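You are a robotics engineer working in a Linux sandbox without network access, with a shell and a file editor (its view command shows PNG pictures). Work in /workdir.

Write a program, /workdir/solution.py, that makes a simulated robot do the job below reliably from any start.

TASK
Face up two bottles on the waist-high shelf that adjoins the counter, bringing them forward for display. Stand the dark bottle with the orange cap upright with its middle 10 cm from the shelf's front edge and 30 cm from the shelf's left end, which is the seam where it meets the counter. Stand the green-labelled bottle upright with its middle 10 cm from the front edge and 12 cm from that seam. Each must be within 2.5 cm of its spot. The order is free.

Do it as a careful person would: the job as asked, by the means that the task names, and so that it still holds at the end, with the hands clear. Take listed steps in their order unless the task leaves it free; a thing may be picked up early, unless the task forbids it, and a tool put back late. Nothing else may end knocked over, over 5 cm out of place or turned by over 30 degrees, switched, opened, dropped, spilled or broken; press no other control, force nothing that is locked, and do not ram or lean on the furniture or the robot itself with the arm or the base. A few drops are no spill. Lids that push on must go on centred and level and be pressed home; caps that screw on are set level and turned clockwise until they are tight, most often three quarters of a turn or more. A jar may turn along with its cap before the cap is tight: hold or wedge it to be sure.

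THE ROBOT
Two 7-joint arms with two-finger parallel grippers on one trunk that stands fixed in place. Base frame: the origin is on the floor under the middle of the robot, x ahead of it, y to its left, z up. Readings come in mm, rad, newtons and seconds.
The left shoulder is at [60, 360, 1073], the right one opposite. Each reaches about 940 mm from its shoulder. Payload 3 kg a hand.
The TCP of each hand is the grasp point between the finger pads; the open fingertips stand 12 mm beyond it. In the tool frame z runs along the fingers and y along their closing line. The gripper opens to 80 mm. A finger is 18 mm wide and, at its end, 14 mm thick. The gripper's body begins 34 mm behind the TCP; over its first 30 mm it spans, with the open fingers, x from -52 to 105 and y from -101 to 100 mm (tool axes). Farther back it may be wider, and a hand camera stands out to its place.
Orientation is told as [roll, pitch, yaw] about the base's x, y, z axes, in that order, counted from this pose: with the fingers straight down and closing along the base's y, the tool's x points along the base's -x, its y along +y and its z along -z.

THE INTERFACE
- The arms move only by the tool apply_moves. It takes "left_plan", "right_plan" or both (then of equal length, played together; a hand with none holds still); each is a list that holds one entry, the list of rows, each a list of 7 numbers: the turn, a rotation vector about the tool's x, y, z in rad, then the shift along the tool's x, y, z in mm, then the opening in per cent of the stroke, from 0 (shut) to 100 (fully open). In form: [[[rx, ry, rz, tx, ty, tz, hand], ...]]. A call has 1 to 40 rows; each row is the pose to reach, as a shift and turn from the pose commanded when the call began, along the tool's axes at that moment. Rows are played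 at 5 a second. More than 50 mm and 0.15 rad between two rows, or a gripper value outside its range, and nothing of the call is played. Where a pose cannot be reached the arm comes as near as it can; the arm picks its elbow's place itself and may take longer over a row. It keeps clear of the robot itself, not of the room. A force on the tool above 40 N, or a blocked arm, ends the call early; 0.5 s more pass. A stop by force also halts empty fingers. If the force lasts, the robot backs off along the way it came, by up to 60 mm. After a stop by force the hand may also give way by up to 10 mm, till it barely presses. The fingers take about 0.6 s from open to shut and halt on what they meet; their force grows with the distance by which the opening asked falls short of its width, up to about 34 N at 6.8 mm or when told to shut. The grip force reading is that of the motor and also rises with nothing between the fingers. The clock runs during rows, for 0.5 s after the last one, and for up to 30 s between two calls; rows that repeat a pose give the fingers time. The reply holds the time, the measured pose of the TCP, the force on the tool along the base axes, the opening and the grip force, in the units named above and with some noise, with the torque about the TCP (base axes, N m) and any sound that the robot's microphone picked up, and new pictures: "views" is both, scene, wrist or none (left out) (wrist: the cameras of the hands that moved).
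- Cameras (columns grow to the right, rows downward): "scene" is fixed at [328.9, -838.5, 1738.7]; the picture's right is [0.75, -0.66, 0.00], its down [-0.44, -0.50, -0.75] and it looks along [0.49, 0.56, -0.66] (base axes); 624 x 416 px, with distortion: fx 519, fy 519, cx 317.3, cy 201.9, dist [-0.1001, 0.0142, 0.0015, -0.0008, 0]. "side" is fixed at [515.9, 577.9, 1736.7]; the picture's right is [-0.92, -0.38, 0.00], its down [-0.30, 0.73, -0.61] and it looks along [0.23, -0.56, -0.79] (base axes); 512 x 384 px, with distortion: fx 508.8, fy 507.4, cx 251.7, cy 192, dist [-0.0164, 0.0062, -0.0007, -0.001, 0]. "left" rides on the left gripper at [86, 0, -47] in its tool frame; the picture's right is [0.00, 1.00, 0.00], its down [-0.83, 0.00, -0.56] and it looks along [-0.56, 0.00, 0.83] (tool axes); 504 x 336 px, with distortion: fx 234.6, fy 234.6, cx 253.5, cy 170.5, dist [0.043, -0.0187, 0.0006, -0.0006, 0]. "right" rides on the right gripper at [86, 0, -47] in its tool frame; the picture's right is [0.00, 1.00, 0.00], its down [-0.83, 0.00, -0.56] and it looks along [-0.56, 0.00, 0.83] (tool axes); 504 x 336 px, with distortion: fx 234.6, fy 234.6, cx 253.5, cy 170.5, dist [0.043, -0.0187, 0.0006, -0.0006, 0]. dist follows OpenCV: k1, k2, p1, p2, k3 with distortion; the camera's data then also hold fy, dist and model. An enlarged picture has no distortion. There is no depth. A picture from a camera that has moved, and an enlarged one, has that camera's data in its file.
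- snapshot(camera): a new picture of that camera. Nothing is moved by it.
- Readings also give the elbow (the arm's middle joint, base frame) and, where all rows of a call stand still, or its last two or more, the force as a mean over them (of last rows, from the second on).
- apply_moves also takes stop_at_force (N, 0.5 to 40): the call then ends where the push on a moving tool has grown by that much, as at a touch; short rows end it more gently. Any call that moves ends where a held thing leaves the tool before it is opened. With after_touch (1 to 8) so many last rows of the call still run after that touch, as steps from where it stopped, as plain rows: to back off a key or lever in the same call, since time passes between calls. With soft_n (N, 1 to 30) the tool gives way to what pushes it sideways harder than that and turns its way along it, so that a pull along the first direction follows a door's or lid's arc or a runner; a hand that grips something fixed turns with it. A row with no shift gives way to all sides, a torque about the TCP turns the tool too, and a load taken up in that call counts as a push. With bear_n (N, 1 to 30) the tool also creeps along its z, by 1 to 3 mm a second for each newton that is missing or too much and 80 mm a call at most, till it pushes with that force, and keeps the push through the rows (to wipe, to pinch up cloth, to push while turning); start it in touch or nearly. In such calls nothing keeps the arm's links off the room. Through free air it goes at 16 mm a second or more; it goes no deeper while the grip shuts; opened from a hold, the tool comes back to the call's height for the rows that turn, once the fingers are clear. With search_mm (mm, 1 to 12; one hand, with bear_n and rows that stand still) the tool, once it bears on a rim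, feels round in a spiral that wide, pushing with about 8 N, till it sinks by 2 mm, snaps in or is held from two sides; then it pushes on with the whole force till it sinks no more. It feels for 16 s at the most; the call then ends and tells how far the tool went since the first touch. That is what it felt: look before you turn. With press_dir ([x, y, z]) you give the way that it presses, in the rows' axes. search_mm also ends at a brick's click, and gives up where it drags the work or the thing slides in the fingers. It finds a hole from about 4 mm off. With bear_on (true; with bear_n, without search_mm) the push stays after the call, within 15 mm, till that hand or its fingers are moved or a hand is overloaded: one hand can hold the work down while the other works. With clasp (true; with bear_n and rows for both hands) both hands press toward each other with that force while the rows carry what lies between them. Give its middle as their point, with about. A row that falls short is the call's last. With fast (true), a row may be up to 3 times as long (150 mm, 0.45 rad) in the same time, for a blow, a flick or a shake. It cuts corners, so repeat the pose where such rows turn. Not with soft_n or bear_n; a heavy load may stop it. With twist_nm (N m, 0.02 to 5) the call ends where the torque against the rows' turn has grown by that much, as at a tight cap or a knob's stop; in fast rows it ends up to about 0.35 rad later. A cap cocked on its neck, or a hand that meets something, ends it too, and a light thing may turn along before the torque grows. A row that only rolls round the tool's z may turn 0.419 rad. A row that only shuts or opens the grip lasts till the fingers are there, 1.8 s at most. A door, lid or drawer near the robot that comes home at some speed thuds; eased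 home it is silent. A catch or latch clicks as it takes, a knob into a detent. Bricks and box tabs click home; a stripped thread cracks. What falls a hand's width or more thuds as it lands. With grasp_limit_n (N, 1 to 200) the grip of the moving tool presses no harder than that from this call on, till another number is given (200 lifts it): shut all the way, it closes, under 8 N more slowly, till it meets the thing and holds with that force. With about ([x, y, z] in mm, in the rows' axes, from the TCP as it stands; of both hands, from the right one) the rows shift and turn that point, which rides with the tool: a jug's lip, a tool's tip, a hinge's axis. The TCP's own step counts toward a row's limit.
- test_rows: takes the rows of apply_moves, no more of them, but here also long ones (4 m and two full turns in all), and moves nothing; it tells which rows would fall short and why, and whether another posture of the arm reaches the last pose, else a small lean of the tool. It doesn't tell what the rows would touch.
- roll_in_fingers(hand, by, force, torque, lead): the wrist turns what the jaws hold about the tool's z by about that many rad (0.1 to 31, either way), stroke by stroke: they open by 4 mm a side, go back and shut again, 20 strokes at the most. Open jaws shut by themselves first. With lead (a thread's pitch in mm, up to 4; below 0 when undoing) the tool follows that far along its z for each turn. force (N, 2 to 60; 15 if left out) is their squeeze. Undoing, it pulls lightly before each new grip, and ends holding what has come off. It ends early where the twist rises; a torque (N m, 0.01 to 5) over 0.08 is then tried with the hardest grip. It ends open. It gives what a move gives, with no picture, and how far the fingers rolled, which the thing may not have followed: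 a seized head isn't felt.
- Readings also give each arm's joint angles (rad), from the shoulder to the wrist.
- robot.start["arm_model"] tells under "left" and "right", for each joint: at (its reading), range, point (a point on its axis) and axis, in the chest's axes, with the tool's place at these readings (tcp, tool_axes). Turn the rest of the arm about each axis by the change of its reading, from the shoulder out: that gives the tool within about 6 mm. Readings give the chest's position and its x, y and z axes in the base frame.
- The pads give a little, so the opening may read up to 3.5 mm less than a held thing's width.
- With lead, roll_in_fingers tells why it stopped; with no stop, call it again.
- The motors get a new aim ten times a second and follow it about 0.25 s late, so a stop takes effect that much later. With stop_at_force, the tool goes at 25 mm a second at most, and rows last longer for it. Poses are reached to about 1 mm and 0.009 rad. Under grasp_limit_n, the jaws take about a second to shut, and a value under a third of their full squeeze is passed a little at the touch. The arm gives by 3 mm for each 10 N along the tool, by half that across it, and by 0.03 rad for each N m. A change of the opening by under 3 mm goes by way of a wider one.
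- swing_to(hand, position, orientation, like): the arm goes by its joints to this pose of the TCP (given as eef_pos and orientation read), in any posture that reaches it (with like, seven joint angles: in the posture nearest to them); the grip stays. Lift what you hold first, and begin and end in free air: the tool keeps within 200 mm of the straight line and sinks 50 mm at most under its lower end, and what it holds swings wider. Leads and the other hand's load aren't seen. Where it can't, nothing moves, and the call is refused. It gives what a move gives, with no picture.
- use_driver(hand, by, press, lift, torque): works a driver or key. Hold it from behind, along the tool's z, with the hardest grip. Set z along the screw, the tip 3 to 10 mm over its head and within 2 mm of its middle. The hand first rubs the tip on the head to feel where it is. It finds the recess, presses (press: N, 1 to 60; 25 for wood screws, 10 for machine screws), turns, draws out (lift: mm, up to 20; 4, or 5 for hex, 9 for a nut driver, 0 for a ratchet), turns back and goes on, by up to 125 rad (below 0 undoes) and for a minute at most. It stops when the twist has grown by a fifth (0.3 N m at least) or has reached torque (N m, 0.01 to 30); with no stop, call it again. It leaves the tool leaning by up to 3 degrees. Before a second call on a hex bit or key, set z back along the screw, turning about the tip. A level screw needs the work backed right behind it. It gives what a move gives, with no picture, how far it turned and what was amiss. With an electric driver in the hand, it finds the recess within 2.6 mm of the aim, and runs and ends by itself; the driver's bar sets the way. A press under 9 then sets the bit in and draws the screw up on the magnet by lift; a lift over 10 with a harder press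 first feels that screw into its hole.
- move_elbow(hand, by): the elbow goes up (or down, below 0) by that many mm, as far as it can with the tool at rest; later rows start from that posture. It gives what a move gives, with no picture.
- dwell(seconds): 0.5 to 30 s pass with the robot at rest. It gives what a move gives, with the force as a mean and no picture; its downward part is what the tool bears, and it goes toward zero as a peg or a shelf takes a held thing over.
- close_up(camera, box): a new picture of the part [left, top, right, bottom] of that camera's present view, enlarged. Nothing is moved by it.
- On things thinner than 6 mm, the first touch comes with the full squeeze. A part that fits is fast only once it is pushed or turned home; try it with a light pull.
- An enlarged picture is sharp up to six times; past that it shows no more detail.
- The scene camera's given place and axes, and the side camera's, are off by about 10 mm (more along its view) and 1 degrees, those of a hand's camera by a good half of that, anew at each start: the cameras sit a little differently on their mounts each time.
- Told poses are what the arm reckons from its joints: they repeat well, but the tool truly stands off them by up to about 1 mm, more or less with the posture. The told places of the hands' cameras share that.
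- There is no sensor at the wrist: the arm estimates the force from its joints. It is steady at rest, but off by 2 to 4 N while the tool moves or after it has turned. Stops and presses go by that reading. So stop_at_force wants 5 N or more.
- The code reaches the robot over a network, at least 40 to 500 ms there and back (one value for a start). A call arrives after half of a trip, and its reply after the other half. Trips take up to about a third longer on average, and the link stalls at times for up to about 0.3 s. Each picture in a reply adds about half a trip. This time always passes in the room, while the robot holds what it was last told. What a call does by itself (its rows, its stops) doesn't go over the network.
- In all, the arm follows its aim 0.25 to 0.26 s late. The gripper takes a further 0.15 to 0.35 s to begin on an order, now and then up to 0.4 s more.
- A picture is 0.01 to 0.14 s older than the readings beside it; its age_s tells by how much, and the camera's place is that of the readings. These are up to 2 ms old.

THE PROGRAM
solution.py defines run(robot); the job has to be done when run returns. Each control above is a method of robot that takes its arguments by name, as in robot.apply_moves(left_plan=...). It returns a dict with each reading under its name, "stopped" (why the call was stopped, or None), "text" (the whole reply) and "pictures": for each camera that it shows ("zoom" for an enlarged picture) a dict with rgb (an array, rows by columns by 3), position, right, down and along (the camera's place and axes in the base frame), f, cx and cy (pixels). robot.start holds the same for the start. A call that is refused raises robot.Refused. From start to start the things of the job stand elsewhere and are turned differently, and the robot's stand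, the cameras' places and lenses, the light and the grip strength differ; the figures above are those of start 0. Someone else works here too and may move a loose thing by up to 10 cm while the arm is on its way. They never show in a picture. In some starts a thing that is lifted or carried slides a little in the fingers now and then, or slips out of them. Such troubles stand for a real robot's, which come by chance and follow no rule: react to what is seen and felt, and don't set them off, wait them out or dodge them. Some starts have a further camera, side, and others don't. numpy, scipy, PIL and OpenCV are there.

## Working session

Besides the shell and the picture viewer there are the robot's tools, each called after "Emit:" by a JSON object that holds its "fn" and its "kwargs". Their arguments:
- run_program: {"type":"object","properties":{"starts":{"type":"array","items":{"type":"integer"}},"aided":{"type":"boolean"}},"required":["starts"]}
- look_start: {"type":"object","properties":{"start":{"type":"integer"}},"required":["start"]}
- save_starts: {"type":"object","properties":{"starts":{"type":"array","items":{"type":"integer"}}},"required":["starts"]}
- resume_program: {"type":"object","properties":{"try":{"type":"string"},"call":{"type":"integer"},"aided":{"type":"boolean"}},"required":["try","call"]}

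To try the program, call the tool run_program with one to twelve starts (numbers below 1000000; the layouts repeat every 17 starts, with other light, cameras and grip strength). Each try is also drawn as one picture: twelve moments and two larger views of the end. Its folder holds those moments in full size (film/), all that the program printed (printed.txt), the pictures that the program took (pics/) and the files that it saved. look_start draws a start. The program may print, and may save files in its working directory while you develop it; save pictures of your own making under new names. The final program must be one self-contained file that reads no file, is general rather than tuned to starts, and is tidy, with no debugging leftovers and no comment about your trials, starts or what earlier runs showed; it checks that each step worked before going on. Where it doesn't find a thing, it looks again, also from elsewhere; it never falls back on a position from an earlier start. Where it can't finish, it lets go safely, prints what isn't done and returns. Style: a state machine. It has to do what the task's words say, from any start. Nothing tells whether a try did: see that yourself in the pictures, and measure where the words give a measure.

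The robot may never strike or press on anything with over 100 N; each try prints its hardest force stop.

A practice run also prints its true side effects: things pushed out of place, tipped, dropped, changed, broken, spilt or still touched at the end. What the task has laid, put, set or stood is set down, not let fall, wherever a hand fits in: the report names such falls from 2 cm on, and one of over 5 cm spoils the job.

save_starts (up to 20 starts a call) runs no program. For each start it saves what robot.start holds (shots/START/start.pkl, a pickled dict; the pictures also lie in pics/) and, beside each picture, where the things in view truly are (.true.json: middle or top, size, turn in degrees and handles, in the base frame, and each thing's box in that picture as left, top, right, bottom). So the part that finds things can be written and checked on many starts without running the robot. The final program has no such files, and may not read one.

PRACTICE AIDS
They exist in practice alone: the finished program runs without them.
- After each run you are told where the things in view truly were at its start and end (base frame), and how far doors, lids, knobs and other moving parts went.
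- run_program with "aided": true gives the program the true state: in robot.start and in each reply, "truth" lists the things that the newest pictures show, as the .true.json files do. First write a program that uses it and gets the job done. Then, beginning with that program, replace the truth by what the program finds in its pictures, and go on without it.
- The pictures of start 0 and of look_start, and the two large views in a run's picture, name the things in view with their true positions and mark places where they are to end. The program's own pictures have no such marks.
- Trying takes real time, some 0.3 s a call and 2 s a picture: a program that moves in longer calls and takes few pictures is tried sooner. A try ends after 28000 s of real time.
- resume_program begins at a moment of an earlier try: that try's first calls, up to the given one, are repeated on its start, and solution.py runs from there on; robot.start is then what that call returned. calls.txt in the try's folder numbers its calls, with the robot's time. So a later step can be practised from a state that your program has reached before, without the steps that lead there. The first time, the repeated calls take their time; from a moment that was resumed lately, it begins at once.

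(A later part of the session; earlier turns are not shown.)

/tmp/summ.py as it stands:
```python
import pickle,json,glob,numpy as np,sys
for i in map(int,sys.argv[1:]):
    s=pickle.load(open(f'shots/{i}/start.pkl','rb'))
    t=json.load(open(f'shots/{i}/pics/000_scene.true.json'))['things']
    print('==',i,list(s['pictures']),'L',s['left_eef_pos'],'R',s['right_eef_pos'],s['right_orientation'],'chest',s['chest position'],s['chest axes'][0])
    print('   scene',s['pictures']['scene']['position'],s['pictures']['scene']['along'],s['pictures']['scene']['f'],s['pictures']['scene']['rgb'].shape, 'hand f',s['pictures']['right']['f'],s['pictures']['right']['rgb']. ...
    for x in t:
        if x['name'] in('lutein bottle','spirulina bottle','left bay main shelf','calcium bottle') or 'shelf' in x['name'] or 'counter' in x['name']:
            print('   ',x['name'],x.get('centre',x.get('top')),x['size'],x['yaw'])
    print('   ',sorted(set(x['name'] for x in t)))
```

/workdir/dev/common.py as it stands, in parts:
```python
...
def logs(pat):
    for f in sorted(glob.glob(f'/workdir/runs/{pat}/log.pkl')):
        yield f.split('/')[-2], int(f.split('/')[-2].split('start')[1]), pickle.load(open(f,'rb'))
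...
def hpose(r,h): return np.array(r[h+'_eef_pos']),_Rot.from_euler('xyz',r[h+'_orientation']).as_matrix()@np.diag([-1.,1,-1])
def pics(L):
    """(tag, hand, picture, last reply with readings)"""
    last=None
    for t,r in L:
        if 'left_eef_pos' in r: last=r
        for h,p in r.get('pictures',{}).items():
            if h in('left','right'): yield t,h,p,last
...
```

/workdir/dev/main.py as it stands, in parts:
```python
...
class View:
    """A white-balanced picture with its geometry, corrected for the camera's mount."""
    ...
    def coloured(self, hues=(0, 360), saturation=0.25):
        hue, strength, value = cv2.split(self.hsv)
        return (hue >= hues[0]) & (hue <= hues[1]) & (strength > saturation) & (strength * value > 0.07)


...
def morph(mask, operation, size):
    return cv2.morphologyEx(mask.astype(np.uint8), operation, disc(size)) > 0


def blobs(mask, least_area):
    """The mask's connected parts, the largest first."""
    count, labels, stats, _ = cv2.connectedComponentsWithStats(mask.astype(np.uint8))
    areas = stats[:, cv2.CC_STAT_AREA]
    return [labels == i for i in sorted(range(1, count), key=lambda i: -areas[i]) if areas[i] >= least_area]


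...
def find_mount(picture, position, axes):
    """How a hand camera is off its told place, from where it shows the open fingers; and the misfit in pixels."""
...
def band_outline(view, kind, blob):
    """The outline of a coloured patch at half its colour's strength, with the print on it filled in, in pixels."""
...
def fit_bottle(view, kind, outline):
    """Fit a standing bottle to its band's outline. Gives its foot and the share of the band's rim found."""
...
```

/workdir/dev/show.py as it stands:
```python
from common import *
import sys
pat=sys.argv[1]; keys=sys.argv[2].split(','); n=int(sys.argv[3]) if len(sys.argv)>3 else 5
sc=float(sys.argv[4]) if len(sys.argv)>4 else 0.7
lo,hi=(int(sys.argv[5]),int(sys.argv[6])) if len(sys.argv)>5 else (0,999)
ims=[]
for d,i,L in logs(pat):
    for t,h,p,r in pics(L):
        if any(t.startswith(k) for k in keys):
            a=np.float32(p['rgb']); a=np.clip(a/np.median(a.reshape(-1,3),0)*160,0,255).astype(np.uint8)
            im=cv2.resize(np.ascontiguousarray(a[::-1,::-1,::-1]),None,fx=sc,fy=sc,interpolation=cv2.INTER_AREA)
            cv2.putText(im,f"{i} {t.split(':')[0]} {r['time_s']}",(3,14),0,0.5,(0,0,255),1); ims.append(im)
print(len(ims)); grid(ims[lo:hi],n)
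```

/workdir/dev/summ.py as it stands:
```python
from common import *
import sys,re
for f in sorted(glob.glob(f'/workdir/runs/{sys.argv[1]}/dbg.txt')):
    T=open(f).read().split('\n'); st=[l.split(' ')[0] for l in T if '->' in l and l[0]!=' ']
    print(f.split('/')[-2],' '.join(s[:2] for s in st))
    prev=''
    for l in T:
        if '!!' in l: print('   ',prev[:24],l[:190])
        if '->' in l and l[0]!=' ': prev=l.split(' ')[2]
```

Emit:
{"fn": "run_program", "kwargs": {"starts": [2010,2011,2012,2013,2014,2015,2016,2017,2018,2019,2020,2021]}}

```text
start 2010: the program ran to its end; ended at 106 s after 82 calls; force stops 0; side effects: none; picture: runs/010_start2010/film.png
truly, at the start (base frame, mm): lutein bottle middle [922.0, 86.0, 979.0], turned -90.0 degrees; left bay main shelf top [810.0, -182.0, 930.0], turned -90.0 degrees; spirulina bottle middle [924.0, 235.0, 974.0], turned -75.0 degrees; bottle cap middle [495.0, 370.0, 1016.0], turned -90.0 degrees; bottle cap middle [600.0, 410.0, 1008.0], turned -110.0 degrees; price card middle [697.0, -218.0, 930.0], turned -88.0 degrees; calcium bottle middle [495.0, 370.0, 976.0], turned -90.0 degrees; bottle cap middle [510.0, 520.0, 1036.0], turned -80.0 degrees; vitamin bottle middle [600.0, 410.0, 971.0], turned -110.0 degrees; price card middle [691.0, -28.0, 930.0], turned -86.0 degrees; collagen bottle middle [510.0, 520.0, 987.0], turned -80.0 degrees; bottle cap middle [823.0, -422.0, 1032.0], turned -95.0 degrees; price card middle [696.0, -458.0, 930.0], turned -92.0 degrees; price card middle [696.0, 171.0, 930.0], turned -88.0 degrees; bottle cap middle [485.0, 630.0, 1017.0], turned -70.0 degrees; iron bottle middle [823.0, -422.0, 985.0], turned -95.0 degrees
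truly, at the end (base frame, mm): lutein bottle middle [762.0, -14.0, 979.0], turned -89.0 degrees; left bay main shelf top [810.0, -182.0, 930.0], turned -90.0 degrees; spirulina bottle middle [760.0, 166.0, 974.0], turned -71.0 degrees; bottle cap middle [495.0, 370.0, 1016.0], turned -90.0 degrees; bottle cap middle [510.0, 520.0, 1036.0], turned -80.0 degrees; calcium bottle middle [495.0, 370.0, 976.0], turned -90.0 degrees; bottle cap middle [600.0, 410.0, 1008.0], turned -110.0 degrees; collagen bottle middle [510.0, 520.0, 987.0], turned -80.0 degrees; vitamin bottle middle [600.0, 410.0, 971.0], turned -110.0 degrees; bottle cap middle [485.0, 630.0, 1017.0], turned -70.0 degrees; fish oil bottle middle [485.0, 630.0, 975.0], turned -70.0 degrees; bottle cap middle [590.0, 660.0, 1032.0], turned -50.0 degrees; price card middle [696.0, -458.0, 930.0], turned -92.0 degrees; iron bottle middle [590.0, 660.0, 985.0], turned -50.0 degrees; price card middle [692.0, 560.0, 930.0], turned -92.0 degrees; bottle cap middle [823.0, -422.0, 1032.0], turned -95.0 degrees

start 2011: the program ran to its end; ended at 90 s after 62 calls; force stops 0; side effects: none; picture: runs/010_start2011/film.png
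truly, at the start (base frame, mm): lutein bottle middle [923.0, 19.0, 979.0], turned 84.0 degrees; left bay main shelf top [810.0, -282.0, 930.0], turned -90.0 degrees; spirulina bottle middle [924.0, 135.0, 974.0], turned -75.0 degrees; bottle cap middle [495.0, 270.0, 1016.0], turned -90.0 degrees; bottle cap middle [510.0, 420.0, 1036.0], turned -80.0 degrees; bottle cap middle [600.0, 310.0, 1008.0], turned -110.0 degrees; calcium bottle middle [495.0, 270.0, 976.0], turned -90.0 degrees; vitamin bottle middle [600.0, 310.0, 971.0], turned -110.0 degrees; collagen bottle middle [510.0, 420.0, 987.0], turned -80.0 degrees; bottle cap middle [485.0, 530.0, 1017.0], turned -70.0 degrees; bottle cap middle [590.0, 560.0, 1032.0], turned -50.0 degrees; fish oil bottle middle [485.0, 530.0, 975.0], turned -70.0 degrees; price card middle [691.0, -128.0, 930.0], turned -86.0 degrees; iron bottle middle [590.0, 560.0, 985.0], turned -50.0 degrees; price card middle [692.0, 460.0, 930.0], turned -92.0 degrees; price card middle [697.0, -318.0, 930.0], turned -88.0 degrees
truly, at the end (base frame, mm): lutein bottle middle [759.0, -115.0, 979.0], turned 85.0 degrees; left bay main shelf top [810.0, -282.0, 930.0], turned -90.0 degrees; spirulina bottle middle [760.0, 64.0, 974.0], turned -75.0 degrees; bottle cap middle [510.0, 420.0, 1036.0], turned -80.0 degrees; bottle cap middle [495.0, 270.0, 1016.0], turned -90.0 degrees; collagen bottle middle [510.0, 420.0, 987.0], turned -80.0 degrees; bottle cap middle [485.0, 530.0, 1017.0], turned -70.0 degrees; bottle cap middle [600.0, 310.0, 1008.0], turned -110.0 degrees; calcium bottle middle [495.0, 270.0, 976.0], turned -90.0 degrees; fish oil bottle middle [485.0, 530.0, 975.0], turned -70.0 degrees; bottle cap middle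 [590.0, 560.0, 1032.0], turned -50.0 degrees; vitamin bottle middle [600.0, 310.0, 971.0], turned -110.0 degrees; iron bottle middle [590.0, 560.0, 985.0], turned -50.0 degrees; price card middle [692.0, 460.0, 930.0], turned -92.0 degrees; price card middle [697.0, -318.0, 930.0], turned -88.0 degrees; price card middle [696.0, -558.0, 930.0], turned -92.0 degrees

start 2012: the program ran to its end; ended at 114 s after 66 calls; force stops 0; side effects: none; picture: runs/010_start2012/film.png
truly, at the start (base frame, mm): lutein bottle middle [924.0, -26.0, 979.0], turned 6.0 degrees; left bay main shelf top [810.0, -282.0, 930.0], turned -90.0 degrees; spirulina bottle middle [924.0, 135.0, 974.0], turned -75.0 degrees; bottle cap middle [495.0, 270.0, 1016.0], turned -90.0 degrees; bottle cap middle [600.0, 310.0, 1008.0], turned -110.0 degrees; calcium bottle middle [495.0, 270.0, 976.0], turned -90.0 degrees; vitamin bottle middle [600.0, 310.0, 971.0], turned -110.0 degrees; bottle cap middle [510.0, 420.0, 1036.0], turned -80.0 degrees; price card middle [696.0, 71.0, 930.0], turned -88.0 degrees; collagen bottle middle [510.0, 420.0, 987.0], turned -80.0 degrees; price card middle [690.0, -128.0, 930.0], turned -86.0 degrees; price card middle [697.0, -318.0, 930.0], turned -89.0 degrees; bottle cap middle [485.0, 530.0, 1017.0], turned -70.0 degrees; price card middle [692.0, 460.0, 930.0], turned -92.0 degrees; fish oil bottle middle [485.0, 530.0, 975.0], turned -70.0 degrees; bottle cap middle [590.0, 560.0, 1032.0], turned -50.0 degrees
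truly, at the end (base frame, mm): lutein bottle middle [756.0, -117.0, 979.0], turned 6.0 degrees; left bay main shelf top [810.0, -282.0, 930.0], turned -90.0 degrees; spirulina bottle middle [763.0, 65.0, 974.0], turned -75.0 degrees; bottle cap middle [510.0, 420.0, 1036.0], turned -80.0 degrees; bottle cap middle [495.0, 270.0, 1016.0], turned -90.0 degrees; collagen bottle middle [510.0, 420.0, 987.0], turned -80.0 degrees; bottle cap middle [485.0, 530.0, 1017.0], turned -70.0 degrees; bottle cap middle [600.0, 310.0, 1008.0], turned -110.0 degrees; calcium bottle middle [495.0, 270.0, 976.0], turned -90.0 degrees; fish oil bottle middle [485.0, 530.0, 975.0], turned -70.0 degrees; vitamin bottle middle [600.0, 310.0, 971.0], turned -110.0 degrees; price card middle [692.0, 460.0, 930.0], turned -92.0 degrees; price card middle [697.0, -318.0, 930.0], turned -89.0 degrees; price card middle [696.0, -558.0, 930.0], turned -92.0 degrees; bottle cap middle [822.0, -522.0, 1032.0], turned -95.0 degrees; bottle cap middle [490.0, 770.0, 1009.0], turned -60.0 degrees

start 2013: the program ran to its end; ended at 96 s after 61 calls; force stops 0; side effects: none; picture: runs/010_start2013/film.png
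truly, at the start (base frame, mm): lutein bottle middle [909.0, 46.0, 979.0], turned 108.0 degrees; left bay main shelf top [810.0, -232.0, 930.0], turned -90.0 degrees; spirulina bottle middle [924.0, 185.0, 974.0], turned -75.0 degrees; bottle cap middle [495.0, 320.0, 1016.0], turned -90.0 degrees; calcium bottle middle [495.0, 320.0, 976.0], turned -90.0 degrees; bottle cap middle [600.0, 360.0, 1008.0], turned -110.0 degrees; bottle cap middle [510.0, 470.0, 1036.0], turned -80.0 degrees; vitamin bottle middle [600.0, 360.0, 971.0], turned -110.0 degrees; collagen bottle middle [510.0, 470.0, 987.0], turned -80.0 degrees; price card middle [691.0, -78.0, 930.0], turned -86.0 degrees; price card middle [697.0, -268.0, 930.0], turned -88.0 degrees; fish oil bottle middle [485.0, 580.0, 975.0], turned -70.0 degrees; price card middle [696.0, 121.0, 930.0], turned -88.0 degrees; bottle cap middle [590.0, 610.0, 1032.0], turned -50.0 degrees; iron bottle middle [590.0, 610.0, 985.0], turned -50.0 degrees; price card middle [692.0, 510.0, 930.0], turned -92.0 degrees
truly, at the end (base frame, mm): lutein bottle middle [765.0, -61.0, 979.0], turned 108.0 degrees; left bay main shelf top [810.0, -232.0, 930.0], turned -90.0 degrees; spirulina bottle middle [763.0, 118.0, 974.0], turned -75.0 degrees; bottle cap middle [495.0, 320.0, 1016.0], turned -90.0 degrees; calcium bottle middle [495.0, 320.0, 976.0], turned -90.0 degrees; bottle cap middle [600.0, 360.0, 1008.0], turned -110.0 degrees; vitamin bottle middle [600.0, 360.0, 971.0], turned -110.0 degrees; price card middle [696.0, -508.0, 930.0], turned -92.0 degrees; price card middle [692.0, 510.0, 930.0], turned -92.0 degrees; price card middle [697.0, -268.0, 930.0], turned -88.0 degrees; bottle cap middle [823.0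, -472.0, 1032.0], turned -95.0 degrees; iron bottle middle [823.0, -472.0, 985.0], turned -95.0 degrees; price card middle [696.0, 121.0, 930.0], turned -88.0 degrees

start 2014: the program ran to its end; ended at 122 s after 83 calls; force stops 0; side effects: none; picture: runs/010_start2014/film.png
truly, at the start (base frame, mm): lutein bottle middle [910.0, -51.0, 979.0], turned -110.0 degrees; left bay main shelf top [810.0, -232.0, 930.0], turned -90.0 degrees; spirulina bottle middle [924.0, 185.0, 974.0], turned -75.0 degrees; bottle cap middle [495.0, 320.0, 1016.0], turned -90.0 degrees; price card middle [690.0, -78.0, 930.0], turned -86.0 degrees; calcium bottle middle [495.0, 320.0, 976.0], turned -90.0 degrees; bottle cap middle [510.0, 470.0, 1036.0], turned -80.0 degrees; bottle cap middle [600.0, 360.0, 1008.0], turned -110.0 degrees; price card middle [697.0, -268.0, 930.0], turned -89.0 degrees; vitamin bottle middle [600.0, 360.0, 971.0], turned -110.0 degrees; collagen bottle middle [510.0, 470.0, 987.0], turned -80.0 degrees; bottle cap middle [910.0, -51.0, 1024.0], turned -110.0 degrees; bottle cap middle [931.0, -245.0, 1008.0], turned -82.0 degrees; bottle cap middle [485.0, 580.0, 1017.0], turned -70.0 degrees; price card middle [696.0, 121.0, 930.0], turned -88.0 degrees; bottle cap middle [931.0, -293.0, 1008.0], turned -90.0 degrees
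truly, at the end (base frame, mm): lutein bottle middle [751.0, -69.0, 979.0], turned -110.0 degrees; left bay main shelf top [810.0, -232.0, 930.0], turned -90.0 degrees; spirulina bottle middle [761.0, 114.0, 974.0], turned -70.0 degrees; bottle cap middle [510.0, 470.0, 1036.0], turned -80.0 degrees; bottle cap middle [495.0, 320.0, 1016.0], turned -90.0 degrees; calcium bottle middle [495.0, 320.0, 976.0], turned -90.0 degrees; bottle cap middle [600.0, 360.0, 1008.0], turned -110.0 degrees; collagen bottle middle [510.0, 470.0, 987.0], turned -80.0 degrees; bottle cap middle [485.0, 580.0, 1017.0], turned -70.0 degrees; vitamin bottle middle [600.0, 360.0, 971.0], turned -110.0 degrees; fish oil bottle middle [485.0, 580.0, 975.0], turned -70.0 degrees; bottle cap middle [590.0, 610.0, 1032.0], turned -50.0 degrees; iron bottle middle [590.0, 610.0, 985.0], turned -50.0 degrees; price card middle [696.0, -508.0, 930.0], turned -92.0 degrees; price card middle [692.0, 510.0, 930.0], turned -92.0 degrees; price card middle [697.0, -268.0, 930.0], turned -89.0 degrees

start 2015: the program ran to its end; ended at 123 s after 92 calls; force stops 0; side effects: none; picture: runs/010_start2015/film.png
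truly, at the start (base frame, mm): lutein bottle middle [912.0, 7.0, 979.0], turned -129.0 degrees; left bay main shelf top [810.0, -282.0, 930.0], turned -90.0 degrees; spirulina bottle middle [924.0, 135.0, 974.0], turned -75.0 degrees; bottle cap middle [600.0, 310.0, 1008.0], turned -110.0 degrees; bottle cap middle [510.0, 420.0, 1036.0], turned -80.0 degrees; bottle cap middle [495.0, 270.0, 1016.0], turned -90.0 degrees; vitamin bottle middle [600.0, 310.0, 971.0], turned -110.0 degrees; calcium bottle middle [495.0, 270.0, 976.0], turned -90.0 degrees; collagen bottle middle [510.0, 420.0, 987.0], turned -80.0 degrees; bottle cap middle [590.0, 560.0, 1032.0], turned -50.0 degrees; bottle cap middle [485.0, 530.0, 1017.0], turned -70.0 degrees; price card middle [692.0, 460.0, 930.0], turned -92.0 degrees; fish oil bottle middle [485.0, 530.0, 975.0], turned -70.0 degrees; iron bottle middle [590.0, 560.0, 985.0], turned -50.0 degrees; price card middle [690.0, -128.0, 930.0], turned -86.0 degrees; price card middle [697.0, -318.0, 930.0], turned -89.0 degrees
truly, at the end (base frame, mm): lutein bottle middle [765.0, -112.0, 979.0], turned -129.0 degrees; left bay main shelf top [810.0, -282.0, 930.0], turned -90.0 degrees; spirulina bottle middle [763.0, 68.0, 974.0], turned -75.0 degrees; bottle cap middle [495.0, 270.0, 1016.0], turned -90.0 degrees; bottle cap middle [600.0, 310.0, 1008.0], turned -110.0 degrees; calcium bottle middle [495.0, 270.0, 976.0], turned -90.0 degrees; fish oil bottle middle [485.0, 530.0, 975.0], turned -70.0 degrees; vitamin bottle middle [600.0, 310.0, 971.0], turned -110.0 degrees; price card middle [697.0, -318.0, 930.0], turned -89.0 degrees; price card middle [696.0, -558.0, 930.0], turned -92.0 degrees; bottle cap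 middle [822.0, -522.0, 1032.0], turned -95.0 degrees; iron bottle middle [822.0, -522.0, 985.0], turned -95.0 degrees

start 2016: the program ran to its end; ended at 128 s after 84 calls; force stops 0; side effects: none; picture: runs/010_start2016/film.png
truly, at the start (base frame, mm): lutein bottle middle [922.0, -37.0, 979.0], turned 85.0 degrees; left bay main shelf top [810.0, -282.0, 930.0], turned -90.0 degrees; spirulina bottle middle [924.0, 135.0, 974.0], turned -75.0 degrees; bottle cap middle [495.0, 270.0, 1016.0], turned -90.0 degrees; bottle cap middle [600.0, 310.0, 1008.0], turned -110.0 degrees; calcium bottle middle [495.0, 270.0, 976.0], turned -90.0 degrees; price card middle [690.0, -128.0, 930.0], turned -86.0 degrees; bottle cap middle [510.0, 420.0, 1036.0], turned -80.0 degrees; vitamin bottle middle [600.0, 310.0, 971.0], turned -110.0 degrees; price card middle [697.0, -318.0, 930.0], turned -89.0 degrees; collagen bottle middle [510.0, 420.0, 987.0], turned -80.0 degrees; price card middle [696.0, 71.0, 930.0], turned -88.0 degrees; bottle cap middle [590.0, 560.0, 1032.0], turned -50.0 degrees; fish oil bottle middle [485.0, 530.0, 975.0], turned -70.0 degrees; bottle cap middle [922.0, -37.0, 1024.0], turned 85.0 degrees
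truly, at the end (base frame, mm): lutein bottle middle [756.0, -117.0, 979.0], turned 85.0 degrees; left bay main shelf top [810.0, -282.0, 930.0], turned -90.0 degrees; spirulina bottle middle [761.0, 63.0, 974.0], turned -75.0 degrees; bottle cap middle [510.0, 420.0, 1036.0], turned -80.0 degrees; bottle cap middle [495.0, 270.0, 1016.0], turned -90.0 degrees; collagen bottle middle [510.0, 420.0, 987.0], turned -80.0 degrees; bottle cap middle [600.0, 310.0, 1008.0], turned -110.0 degrees; calcium bottle middle [495.0, 270.0, 976.0], turned -90.0 degrees; bottle cap middle [590.0, 560.0, 1032.0], turned -50.0 degrees; vitamin bottle middle [600.0, 310.0, 971.0], turned -110.0 degrees; iron bottle middle [590.0, 560.0, 985.0], turned -50.0 degrees; price card middle [692.0, 460.0, 930.0], turned -92.0 degrees; price card middle [697.0, -318.0, 930.0], turned -89.0 degrees; price card middle [696.0, -558.0, 930.0], turned -92.0 degrees; bottle cap middle [822.0, -522.0, 1032.0], turned -95.0 degrees; iron bottle middle [822.0, -522.0, 985.0], turned -95.0 degrees

start 2017: the program ran to its end; ended at 102 s after 66 calls; force stops 0; side effects: none; picture: runs/010_start2017/film.png
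truly, at the start (base frame, mm): lutein bottle middle [925.0, -68.0, 979.0], turned 126.0 degrees; left bay main shelf top [810.0, -282.0, 930.0], turned -90.0 degrees; spirulina bottle middle [924.0, 135.0, 974.0], turned -75.0 degrees; bottle cap middle [495.0, 270.0, 1016.0], turned -90.0 degrees; bottle cap middle [600.0, 310.0, 1008.0], turned -110.0 degrees; calcium bottle middle [495.0, 270.0, 976.0], turned -90.0 degrees; vitamin bottle middle [600.0, 310.0, 971.0], turned -110.0 degrees; bottle cap middle [510.0, 420.0, 1036.0], turned -80.0 degrees; collagen bottle middle [510.0, 420.0, 987.0], turned -80.0 degrees; price card middle [696.0, 71.0, 930.0], turned -88.0 degrees; price card middle [690.0, -128.0, 930.0], turned -86.0 degrees; price card middle [697.0, -318.0, 930.0], turned -89.0 degrees; price card middle [692.0, 460.0, 930.0], turned -92.0 degrees; bottle cap middle [918.0, 270.0, 1032.0], turned -77.0 degrees; fish oil bottle middle [485.0, 530.0, 975.0], turned -70.0 degrees; bottle cap middle [924.0, 135.0, 1013.0], turned -75.0 degrees
truly, at the end (base frame, mm): lutein bottle middle [758.0, -114.0, 979.0], turned 126.0 degrees; left bay main shelf top [810.0, -282.0, 930.0], turned -90.0 degrees; spirulina bottle middle [764.0, 65.0, 974.0], turned -79.0 degrees; bottle cap middle [495.0, 270.0, 1016.0], turned -90.0 degrees; collagen bottle middle [510.0, 420.0, 987.0], turned -80.0 degrees; bottle cap middle [600.0, 310.0, 1008.0], turned -110.0 degrees; calcium bottle middle [495.0, 270.0, 976.0], turned -90.0 degrees; fish oil bottle middle [485.0, 530.0, 975.0], turned -70.0 degrees; vitamin bottle middle [600.0, 310.0, 971.0], turned -110.0 degrees; price card middle [692.0, 460.0, 930.0], turned -92.0 degrees; price card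 middle [697.0, -318.0, 930.0], turned -89.0 degrees; price card middle [696.0, -558.0, 930.0], turned -92.0 degrees; bottle cap middle [822.0, -522.0, 1032.0], turned -95.0 degrees; price card middle [692.0, 620.0, 930.0], turned -89.0 degrees; iron bottle middle [822.0, -522.0, 985.0], turned -95.0 degrees

start 2018: the program ran to its end; ended at 87 s after 61 calls; force stops 0; side effects: none; picture: runs/010_start2018/film.png
truly, at the start (base frame, mm): lutein bottle middle [913.0, 23.0, 979.0], turned -85.0 degrees; left bay main shelf top [810.0, -232.0, 930.0], turned -90.0 degrees; spirulina bottle middle [924.0, 185.0, 974.0], turned -75.0 degrees; bottle cap middle [495.0, 320.0, 1016.0], turned -90.0 degrees; calcium bottle middle [495.0, 320.0, 976.0], turned -90.0 degrees; bottle cap middle [600.0, 360.0, 1008.0], turned -110.0 degrees; vitamin bottle middle [600.0, 360.0, 971.0], turned -110.0 degrees; bottle cap middle [510.0, 470.0, 1036.0], turned -80.0 degrees; price card middle [697.0, -268.0, 930.0], turned -89.0 degrees; price card middle [690.0, -78.0, 930.0], turned -86.0 degrees; collagen bottle middle [510.0, 470.0, 987.0], turned -80.0 degrees; price card middle [696.0, 121.0, 930.0], turned -88.0 degrees; bottle cap middle [931.0, -245.0, 1008.0], turned -82.0 degrees; bottle cap middle [822.0, -472.0, 1032.0], turned -95.0 degrees; bottle cap middle [931.0, -293.0, 1008.0], turned -90.0 degrees; fish oil bottle middle [485.0, 580.0, 975.0], turned -70.0 degrees
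truly, at the end (base frame, mm): lutein bottle middle [762.0, -65.0, 979.0], turned -85.0 degrees; left bay main shelf top [810.0, -232.0, 930.0], turned -90.0 degrees; spirulina bottle middle [763.0, 115.0, 974.0], turned -75.0 degrees; bottle cap middle [510.0, 470.0, 1036.0], turned -80.0 degrees; bottle cap middle [495.0, 320.0, 1016.0], turned -90.0 degrees; calcium bottle middle [495.0, 320.0, 976.0], turned -90.0 degrees; bottle cap middle [600.0, 360.0, 1008.0], turned -110.0 degrees; collagen bottle middle [510.0, 470.0, 987.0], turned -80.0 degrees; vitamin bottle middle [600.0, 360.0, 971.0], turned -110.0 degrees; iron bottle middle [590.0, 610.0, 985.0], turned -50.0 degrees; price card middle [696.0, -508.0, 930.0], turned -92.0 degrees; price card middle [692.0, 510.0, 930.0], turned -92.0 degrees; price card middle [697.0, -268.0, 930.0], turned -89.0 degrees; bottle cap middle [822.0, -472.0, 1032.0], turned -95.0 degrees; iron bottle middle [822.0, -472.0, 985.0], turned -95.0 degrees; price card middle [696.0, 121.0, 930.0], turned -88.0 degrees

start 2019: the program ran to its end; ended at 88 s after 62 calls; force stops 0; side effects: none; picture: runs/010_start2019/film.png
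truly, at the start (base frame, mm): lutein bottle middle [978.0, 163.0, 979.0], turned 143.0 degrees; left bay main shelf top [860.0, -132.0, 930.0], turned -90.0 degrees; spirulina bottle middle [974.0, 285.0, 974.0], turned -75.0 degrees; bottle cap middle [545.0, 420.0, 1016.0], turned -90.0 degrees; bottle cap middle [650.0, 460.0, 1008.0], turned -110.0 degrees; calcium bottle middle [545.0, 420.0, 976.0], turned -90.0 degrees; vitamin bottle middle [650.0, 460.0, 971.0], turned -110.0 degrees; bottle cap middle [560.0, 570.0, 1036.0], turned -80.0 degrees; collagen bottle middle [560.0, 570.0, 987.0], turned -80.0 degrees; price card middle [746.0, 221.0, 930.0], turned -88.0 degrees; price card middle [747.0, -168.0, 930.0], turned -89.0 degrees; price card middle [741.0, 22.0, 930.0], turned -86.0 degrees; bottle cap middle [535.0, 680.0, 1017.0], turned -70.0 degrees; price card middle [742.0, 610.0, 930.0], turned -92.0 degrees; fish oil bottle middle [535.0, 680.0, 975.0], turned -70.0 degrees; bottle cap middle [640.0, 710.0, 1032.0], turned -50.0 degrees
truly, at the end (base frame, mm): lutein bottle middle [812.0, 37.0, 979.0], turned 143.0 degrees; left bay main shelf top [860.0, -132.0, 930.0], turned -90.0 degrees; spirulina bottle middle [810.0, 219.0, 974.0], turned -74.0 degrees; bottle cap middle [545.0, 420.0, 1016.0], turned -90.0 degrees; calcium bottle middle [545.0, 420.0, 976.0], turned -90.0 degrees; bottle cap middle [560.0, 570.0, 1036.0], turned -80.0 degrees; bottle cap middle [650.0, 460.0, 1008.0], turned -110.0 degrees; collagen bottle middle [560.0, 570.0, 987.0], turned -80.0 degrees; vitamin bottle middle [650.0, 460.0, 971.0], turned -110.0 degrees; bottle cap middle [535.0, 680.0, 1017.0], turned -70.0 degrees; fish oil bottle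 middle [535.0, 680.0, 975.0], turned -70.0 degrees; price card middle [746.0, -408.0, 930.0], turned -92.0 degrees; bottle cap middle [640.0, 710.0, 1032.0], turned -50.0 degrees; price card middle [746.0, 221.0, 930.0], turned -88.0 degrees; bottle cap middle [810.0, 219.0, 1013.0], turned -74.0 degrees; iron bottle middle [640.0, 710.0, 985.0], turned -50.0 degrees

start 2020: the program ran to its end; ended at 87 s after 61 calls; force stops 0; side effects: none; picture: runs/010_start2020/film.png
truly, at the start (base frame, mm): lutein bottle middle [920.0, 63.0, 979.0], turned -15.0 degrees; left bay main shelf top [810.0, -182.0, 930.0], turned -90.0 degrees; spirulina bottle middle [924.0, 235.0, 974.0], turned -75.0 degrees; bottle cap middle [495.0, 370.0, 1016.0], turned -90.0 degrees; calcium bottle middle [495.0, 370.0, 976.0], turned -90.0 degrees; bottle cap middle [600.0, 410.0, 1008.0], turned -110.0 degrees; vitamin bottle middle [600.0, 410.0, 971.0], turned -110.0 degrees; bottle cap middle [510.0, 520.0, 1036.0], turned -80.0 degrees; price card middle [690.0, -28.0, 930.0], turned -86.0 degrees; price card middle [697.0, -218.0, 930.0], turned -89.0 degrees; collagen bottle middle [510.0, 520.0, 987.0], turned -80.0 degrees; price card middle [696.0, 171.0, 930.0], turned -88.0 degrees; bottle cap middle [485.0, 630.0, 1017.0], turned -70.0 degrees; fish oil bottle middle [485.0, 630.0, 975.0], turned -70.0 degrees; bottle cap middle [590.0, 660.0, 1032.0], turned -50.0 degrees; price card middle [692.0, 560.0, 930.0], turned -92.0 degrees
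truly, at the end (base frame, mm): lutein bottle middle [760.0, -15.0, 979.0], turned -15.0 degrees; left bay main shelf top [810.0, -182.0, 930.0], turned -90.0 degrees; spirulina bottle middle [761.0, 164.0, 974.0], turned -75.0 degrees; bottle cap middle [495.0, 370.0, 1016.0], turned -90.0 degrees; bottle cap middle [510.0, 520.0, 1036.0], turned -80.0 degrees; calcium bottle middle [495.0, 370.0, 976.0], turned -90.0 degrees; bottle cap middle [600.0, 410.0, 1008.0], turned -110.0 degrees; collagen bottle middle [510.0, 520.0, 987.0], turned -80.0 degrees; vitamin bottle middle [600.0, 410.0, 971.0], turned -110.0 degrees; bottle cap middle [485.0, 630.0, 1017.0], turned -70.0 degrees; fish oil bottle middle [485.0, 630.0, 975.0], turned -70.0 degrees; bottle cap middle [590.0, 660.0, 1032.0], turned -50.0 degrees; price card middle [696.0, -458.0, 930.0], turned -92.0 degrees; iron bottle middle [590.0, 660.0, 985.0], turned -50.0 degrees; price card middle [692.0, 560.0, 930.0], turned -92.0 degrees; bottle cap middle [822.0, -422.0, 1032.0], turned -95.0 degrees

start 2021: the program ran to its end; ended at 173 s after 88 calls; force stops 0; side effects: none; picture: runs/010_start2021/film.png
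truly, at the start (base frame, mm): lutein bottle middle [919.0, -58.0, 979.0], turned -146.0 degrees; left bay main shelf top [810.0, -282.0, 930.0], turned -90.0 degrees; spirulina bottle middle [924.0, 135.0, 974.0], turned -75.0 degrees; bottle cap middle [495.0, 270.0, 1016.0], turned -90.0 degrees; calcium bottle middle [495.0, 270.0, 976.0], turned -90.0 degrees; bottle cap middle [600.0, 310.0, 1008.0], turned -110.0 degrees; vitamin bottle middle [600.0, 310.0, 971.0], turned -110.0 degrees; bottle cap middle [510.0, 420.0, 1036.0], turned -80.0 degrees; collagen bottle middle [510.0, 420.0, 987.0], turned -80.0 degrees; price card middle [690.0, -128.0, 930.0], turned -86.0 degrees; price card middle [697.0, -318.0, 930.0], turned -89.0 degrees; price card middle [696.0, 71.0, 930.0], turned -88.0 degrees; price card middle [692.0, 460.0, 930.0], turned -92.0 degrees; bottle cap middle [919.0, -58.0, 1024.0], turned -146.0 degrees; bottle cap middle [918.0, 270.0, 1032.0], turned -77.0 degrees
truly, at the end (base frame, mm): lutein bottle middle [761.0, -115.0, 979.0], turned -143.0 degrees; left bay main shelf top [810.0, -282.0, 930.0], turned -90.0 degrees; spirulina bottle middle [761.0, 65.0, 974.0], turned -75.0 degrees; bottle cap middle [495.0, 270.0, 1016.0], turned -90.0 degrees; collagen bottle middle [510.0, 420.0, 987.0], turned -80.0 degrees; bottle cap middle [600.0, 310.0, 1008.0], turned -110.0 degrees; calcium bottle middle [495.0, 270.0, 976.0], turned -90.0 degrees; vitamin bottle middle [600.0, 310.0, 971.0], turned -110.0 degrees; price card middle [692.0, 460.0, 930.0], turned -92.0 degrees; price card middle [697.0, -318.0, 930.0], turned -89.0 degrees; price card middle [696.0, -558.0, 930.0], turned -92.0 degrees; bottle cap middle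 [822.0, -522.0, 1032.0], turned -95.0 degrees; iron bottle middle [822.0, -522.0, 985.0], turned -95.0 degrees
```

```bash
cd /workdir/dev; python3 summ.py '010*' | sed 's/SU CH AP GR LI CA SE RE BA WI/*/g' | cut -c1-150
```

```text
010_start2010 PA FI * * * SU CH FI
    CARRY     slide 14.2 !!
    SET_DOWN     66.0 l [861.8, 210.3, 1028.7] F [0.1, -0.2, 1.8] w 40.0 elb 1279.0 !! ["stopped in row 5 (left hand): the force on the tool changed b
010_start2011 PA FI * * SU CH FI
    SET_DOWN     41.9 l [757.3, -114.6, 1025.9] F [-0.2, -0.3, 2.8] w 40.0 elb 1251.1 !! ["stopped in row 11 (left hand): the force on the tool change
010_start2012 PA FI * * SU CH FI
010_start2013 PA FI * * SU CH FI
010_start2014 PA FI * * * SU CH FI
    CARRY     slide 15.0 !!
    SET_DOWN     79.4 l [862.3, 158.9, 1029.6] F [-0.8, -0.3, 0.2] w 39.4 elb 1264.0 !! ["stopped in row 5 (left hand): the force on the tool changed 
010_start2015 PA FI SU CH AP BA WI * SU CH AP GR LI SE RE BA WI * SU CH FI
    LIFT     slide 15.9 !!
    SET_DOWN     77.9 l [917.5, 134.6, 1029.3] F [0.2, -0.7, 2.3] w 40.0 elb 1204.9 !! ["stopped in row 6 (left hand): the force on the tool changed b
010_start2016 PA FI * * * SU CH FI
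    CARRY     41.5 r [817.6, -86.3, 1040.1] F [2.9, -0.3, -2.3] w 40.0 elb 1289.9 !! ["stopped in row 11 (right hand): the force on the tool changed b
010_start2017 PA FI * * SU CH FI
    CARRY     slide 14.1 !!
    SET_DOWN     90.2 l [758.7, 66.7, 1029.0] F [-0.2, 0.4, 1.2] w 39.6 elb 1318.3 !! ["stopped in row 5 (left hand): the force on the tool changed by
010_start2018 PA FI * * SU CH FI
010_start2019 PA FI * * SU CH FI
    SET_DOWN     41.6 l [809.8, 38.1, 1025.5] F [-1.9, -2.7, 3.9] w 40.0 elb 1274.0 !! ["stopped in row 11 (left hand): the force on the tool changed 
010_start2020 PA FI * * SU CH FI
010_start2021 PA FI * * * SU CH FI
    CARRY     slide 65.2 !!
    SET_DOWN     50.8 r [861.1, -76.1, 1041.2] F [-0.6, 0.6, -0.3] w 39.6 elb 1250.1 !! ["stopped in row 6 (right hand): the force on the tool changed
```

```bash
cd /workdir/dev; for d in ../runs/010_start201[45]; do echo $d; grep -E '^(FIND|SURVEY|APPROACH|BACK)' $d/dbg.txt | sed 's/array//g; s/  */ /g; s/, 930. *//g' | cut -c1-150 | head -7; done; python3 show.py 010_start2015 find_shelf,survey,approach,back 4 0.6 0 8
```

```text
../runs/010_start2014
FIND_SHELF -> SURVEY (([659.7, 234.7]), -0.72) cpu 1.1
SURVEY -> CHOOSE ({'dark': ([895.8, -50.5]), 'gree': ([919.1, 181.3])}, 120) cpu 0.1
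APPROACH -> GRIP (({'dark': ([915.3, -48.6]), 'gree': ([919.1, 181.3])}, 120), 'dark', 'right', ([ 913.4, -49.1, 1025.5, 14.3, 46. ]), 1.0, 2, 'room 1
BACK_OFF -> WITHDRAW [753.2 -68.6 930. ] cpu 0.0
SURVEY -> CHOOSE ({'dark': ([753.2, -68.6]), 'gree': ([918.5, 181.2])}, 118) cpu 0.1
APPROACH -> GRIP (({'dark': ([753.2, -68.6]), 'gree': ([922.3, 183.6])}, 118), 'gree', 'left', ([ 920.3, 183.3, 1014. , 9.3, 46. ]), 1.0, 2, 'room 10.
BACK_OFF -> WITHDRAW [866.3 161. 930. ] cpu 0.1
../runs/010_start2015
FIND_SHELF -> SURVEY (([661.4, 186.5]), 0.59) cpu 1.1
SURVEY -> CHOOSE ({'dark': ([921.2, 8.5]), 'gree': ([928.9, 138.2])}, 116) cpu 0.1
APPROACH -> BACK_OFF (({'dark': ([912.7, 7.4]), 'gree': ([928.9, 138.2])}, 116), 'dark', 'left', ([ 910.7, 7.7, 1025.5, -9.4, 30. ]), 1.0, 2, 'room 14
BACK_OFF -> WITHDRAW [913.9 7.4 930. ] cpu 0.0
SURVEY -> CHOOSE ({'dark': ([913.9, 7.4]), 'gree': ([931.8, 138.9])}, 114) cpu 0.1
APPROACH -> GRIP (({'dark': ([912.5, 7.3]), 'gree': ([931.8, 138.9])}, 114), 'dark', 'left', ([ 910.6, 7.8, 1025.5, -14.4, 38. ]), 1.0, 2, 'room 14.0 
BACK_OFF -> WITHDRAW [ 765.6 -112. 930. ] cpu 0.1
24
```

View /workdir/pics/t.png

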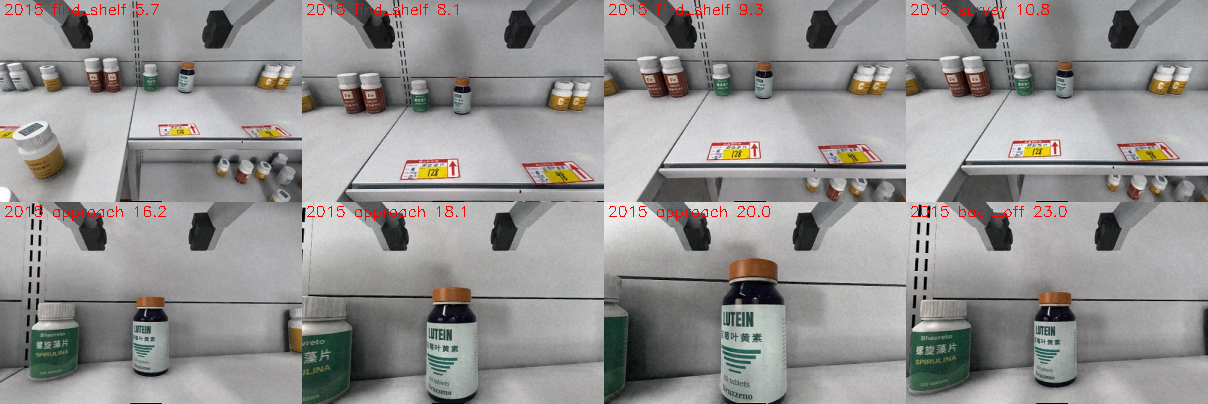

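```bash
cd /workdir/dev; cat > t4.py <<'E'
from common import *
import main as V,sys
for d,i,L in logs(sys.argv[1]):
    M={}
    for t,h,p,r in pics(L):
        if t=='start': continue
        pos,ax=hpose(r,h); dip=np.degrees(np.arcsin(-ax[2,2]))
        if abs(dip-54)<1 and r[h+'_grip_width']>79: M[h],e=V.find_mount(p,pos,ax); print(d,h,M[h]*[1,1,1,57.3],round(e,2))
        if t.startswith('approach') and r['time_s']<float(sys.argv[2]):
            v=V.View(p,M[h])
            for k in V.PRODUCTS:
                m=V.morph(V.morph(v.coloured(k.hues,k.saturation),cv2.MORPH_OPEN,3),cv2.MORPH_CLOSE,7)
                for b in V.blobs(m,50)[:6]:
                    f,sh=V.fit_bottle(v,k,V.band_outline(v,k,b)); print('  ',r['time_s'],k.name[:4],f,round(sh,2),b.sum(),np.median(v.hsv[b],0))
E
python3 t4.py 010_start2015 21;python3 t4.py 010_start2014 30
```

```text
010_start2015 left [-2.17 -2.09 -5.54 -0.04] 0.1
   16.2 dark [913.59   7.7  929.91] 1.0 802 [24.03  0.62  0.85]
   16.2 gree [923.89 135.79 929.41] 1.0 5719 [150.87   0.4    0.49]
   16.2 gree [1174.16  -11.19  849.41] 0.48 338 [172.     0.29   0.75]
   16.2 gree [1682.07  -99.77  851.18] 1.0 84 [171.38   0.22   0.58]
   18.1 dark [912.72   7.4  929.5 ] 1.0 1560 [24.17  0.63  0.82]
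   18.1 gree [931.88 121.62 929.23] 0.55 8186 [152.63   0.44   0.38]
   18.1 gree [1062.54    3.5   889.74] 0.32 963 [169.98   0.3    0.74]
   18.1 gree [1086.04    3.83  912.32] 0.5 427 [168.64   0.23   0.6 ]
   18.1 gree [1223.67  -38.84  844.54] 0.5 163 [169.12   0.23   0.64]
   20.0 dark [914.48   7.33 929.74] 1.0 2468 [24.09  0.66  0.77]
   20.0 gree [945.9  103.82 928.93] 0.35 4475 [155.4    0.53   0.33]
   20.0 gree [827.63   1.1  927.35] 0.08 1617 [170.63   0.33   0.71]
   20.0 gree [1374.62  -43.65  929.7 ] 1.0 304 [169.22   0.26   0.5 ]
   20.0 gree [1578.12   32.74  914.41] 0.82 110 [168.57   0.23   0.55]
   20.0 gree [1696.    -66.92  800.11] 0.9 97 [170.05   0.24   0.64]
   20.0 gree [1733.03 -153.43  793.17] 0.92 93 [168.84   0.23   0.65]
010_start2014 left [-3.46 -4.68 -2.08 -0.31] 0.11
010_start2014 right [-0.84  3.64  8.02 -0.48] 0.39
   19.5 dark [902.02 -54.16 929.29] 1.0 280 [23.78  0.52  0.68]
   19.5 gree [923.55 181.18 929.35] 1.0 957 [151.05   0.34   0.67]
   19.5 gree [1588.18  -14.16  637.51] 0.8 61 [173.34   0.22   0.77]
   23.1 dark [906.47 -52.59 928.66] 1.0 694 [23.69  0.61  0.75]
   23.1 gree [925.98 185.47 928.96] 1.0 2104 [151.76   0.4    0.61]
   23.1 gree [1160.75   31.53  815.69] 0.48 158 [172.     0.22   0.8 ]
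   25.4 dark [912.21 -50.02 928.22] 1.0 1606 [23.68  0.64  0.96]
   25.4 gree [925.08 186.31 929.13] 0.7 3222 [154.45   0.4    0.63]
   25.4 gree [1100.13   26.48  800.4 ] 0.35 387 [170.73   0.24   0.92]
   27.4 dark [915.29 -48.59 929.07] 1.0 3049 [23.05  0.62  1.  ]
   27.4 gree [925.56 184.58 929.24] 0.4 1243 [156.86   0.34   0.5 ]
   27.4 gree [875.67 -62.48 930.  ] 0.1 251 [174.05   0.37   0.79]
```

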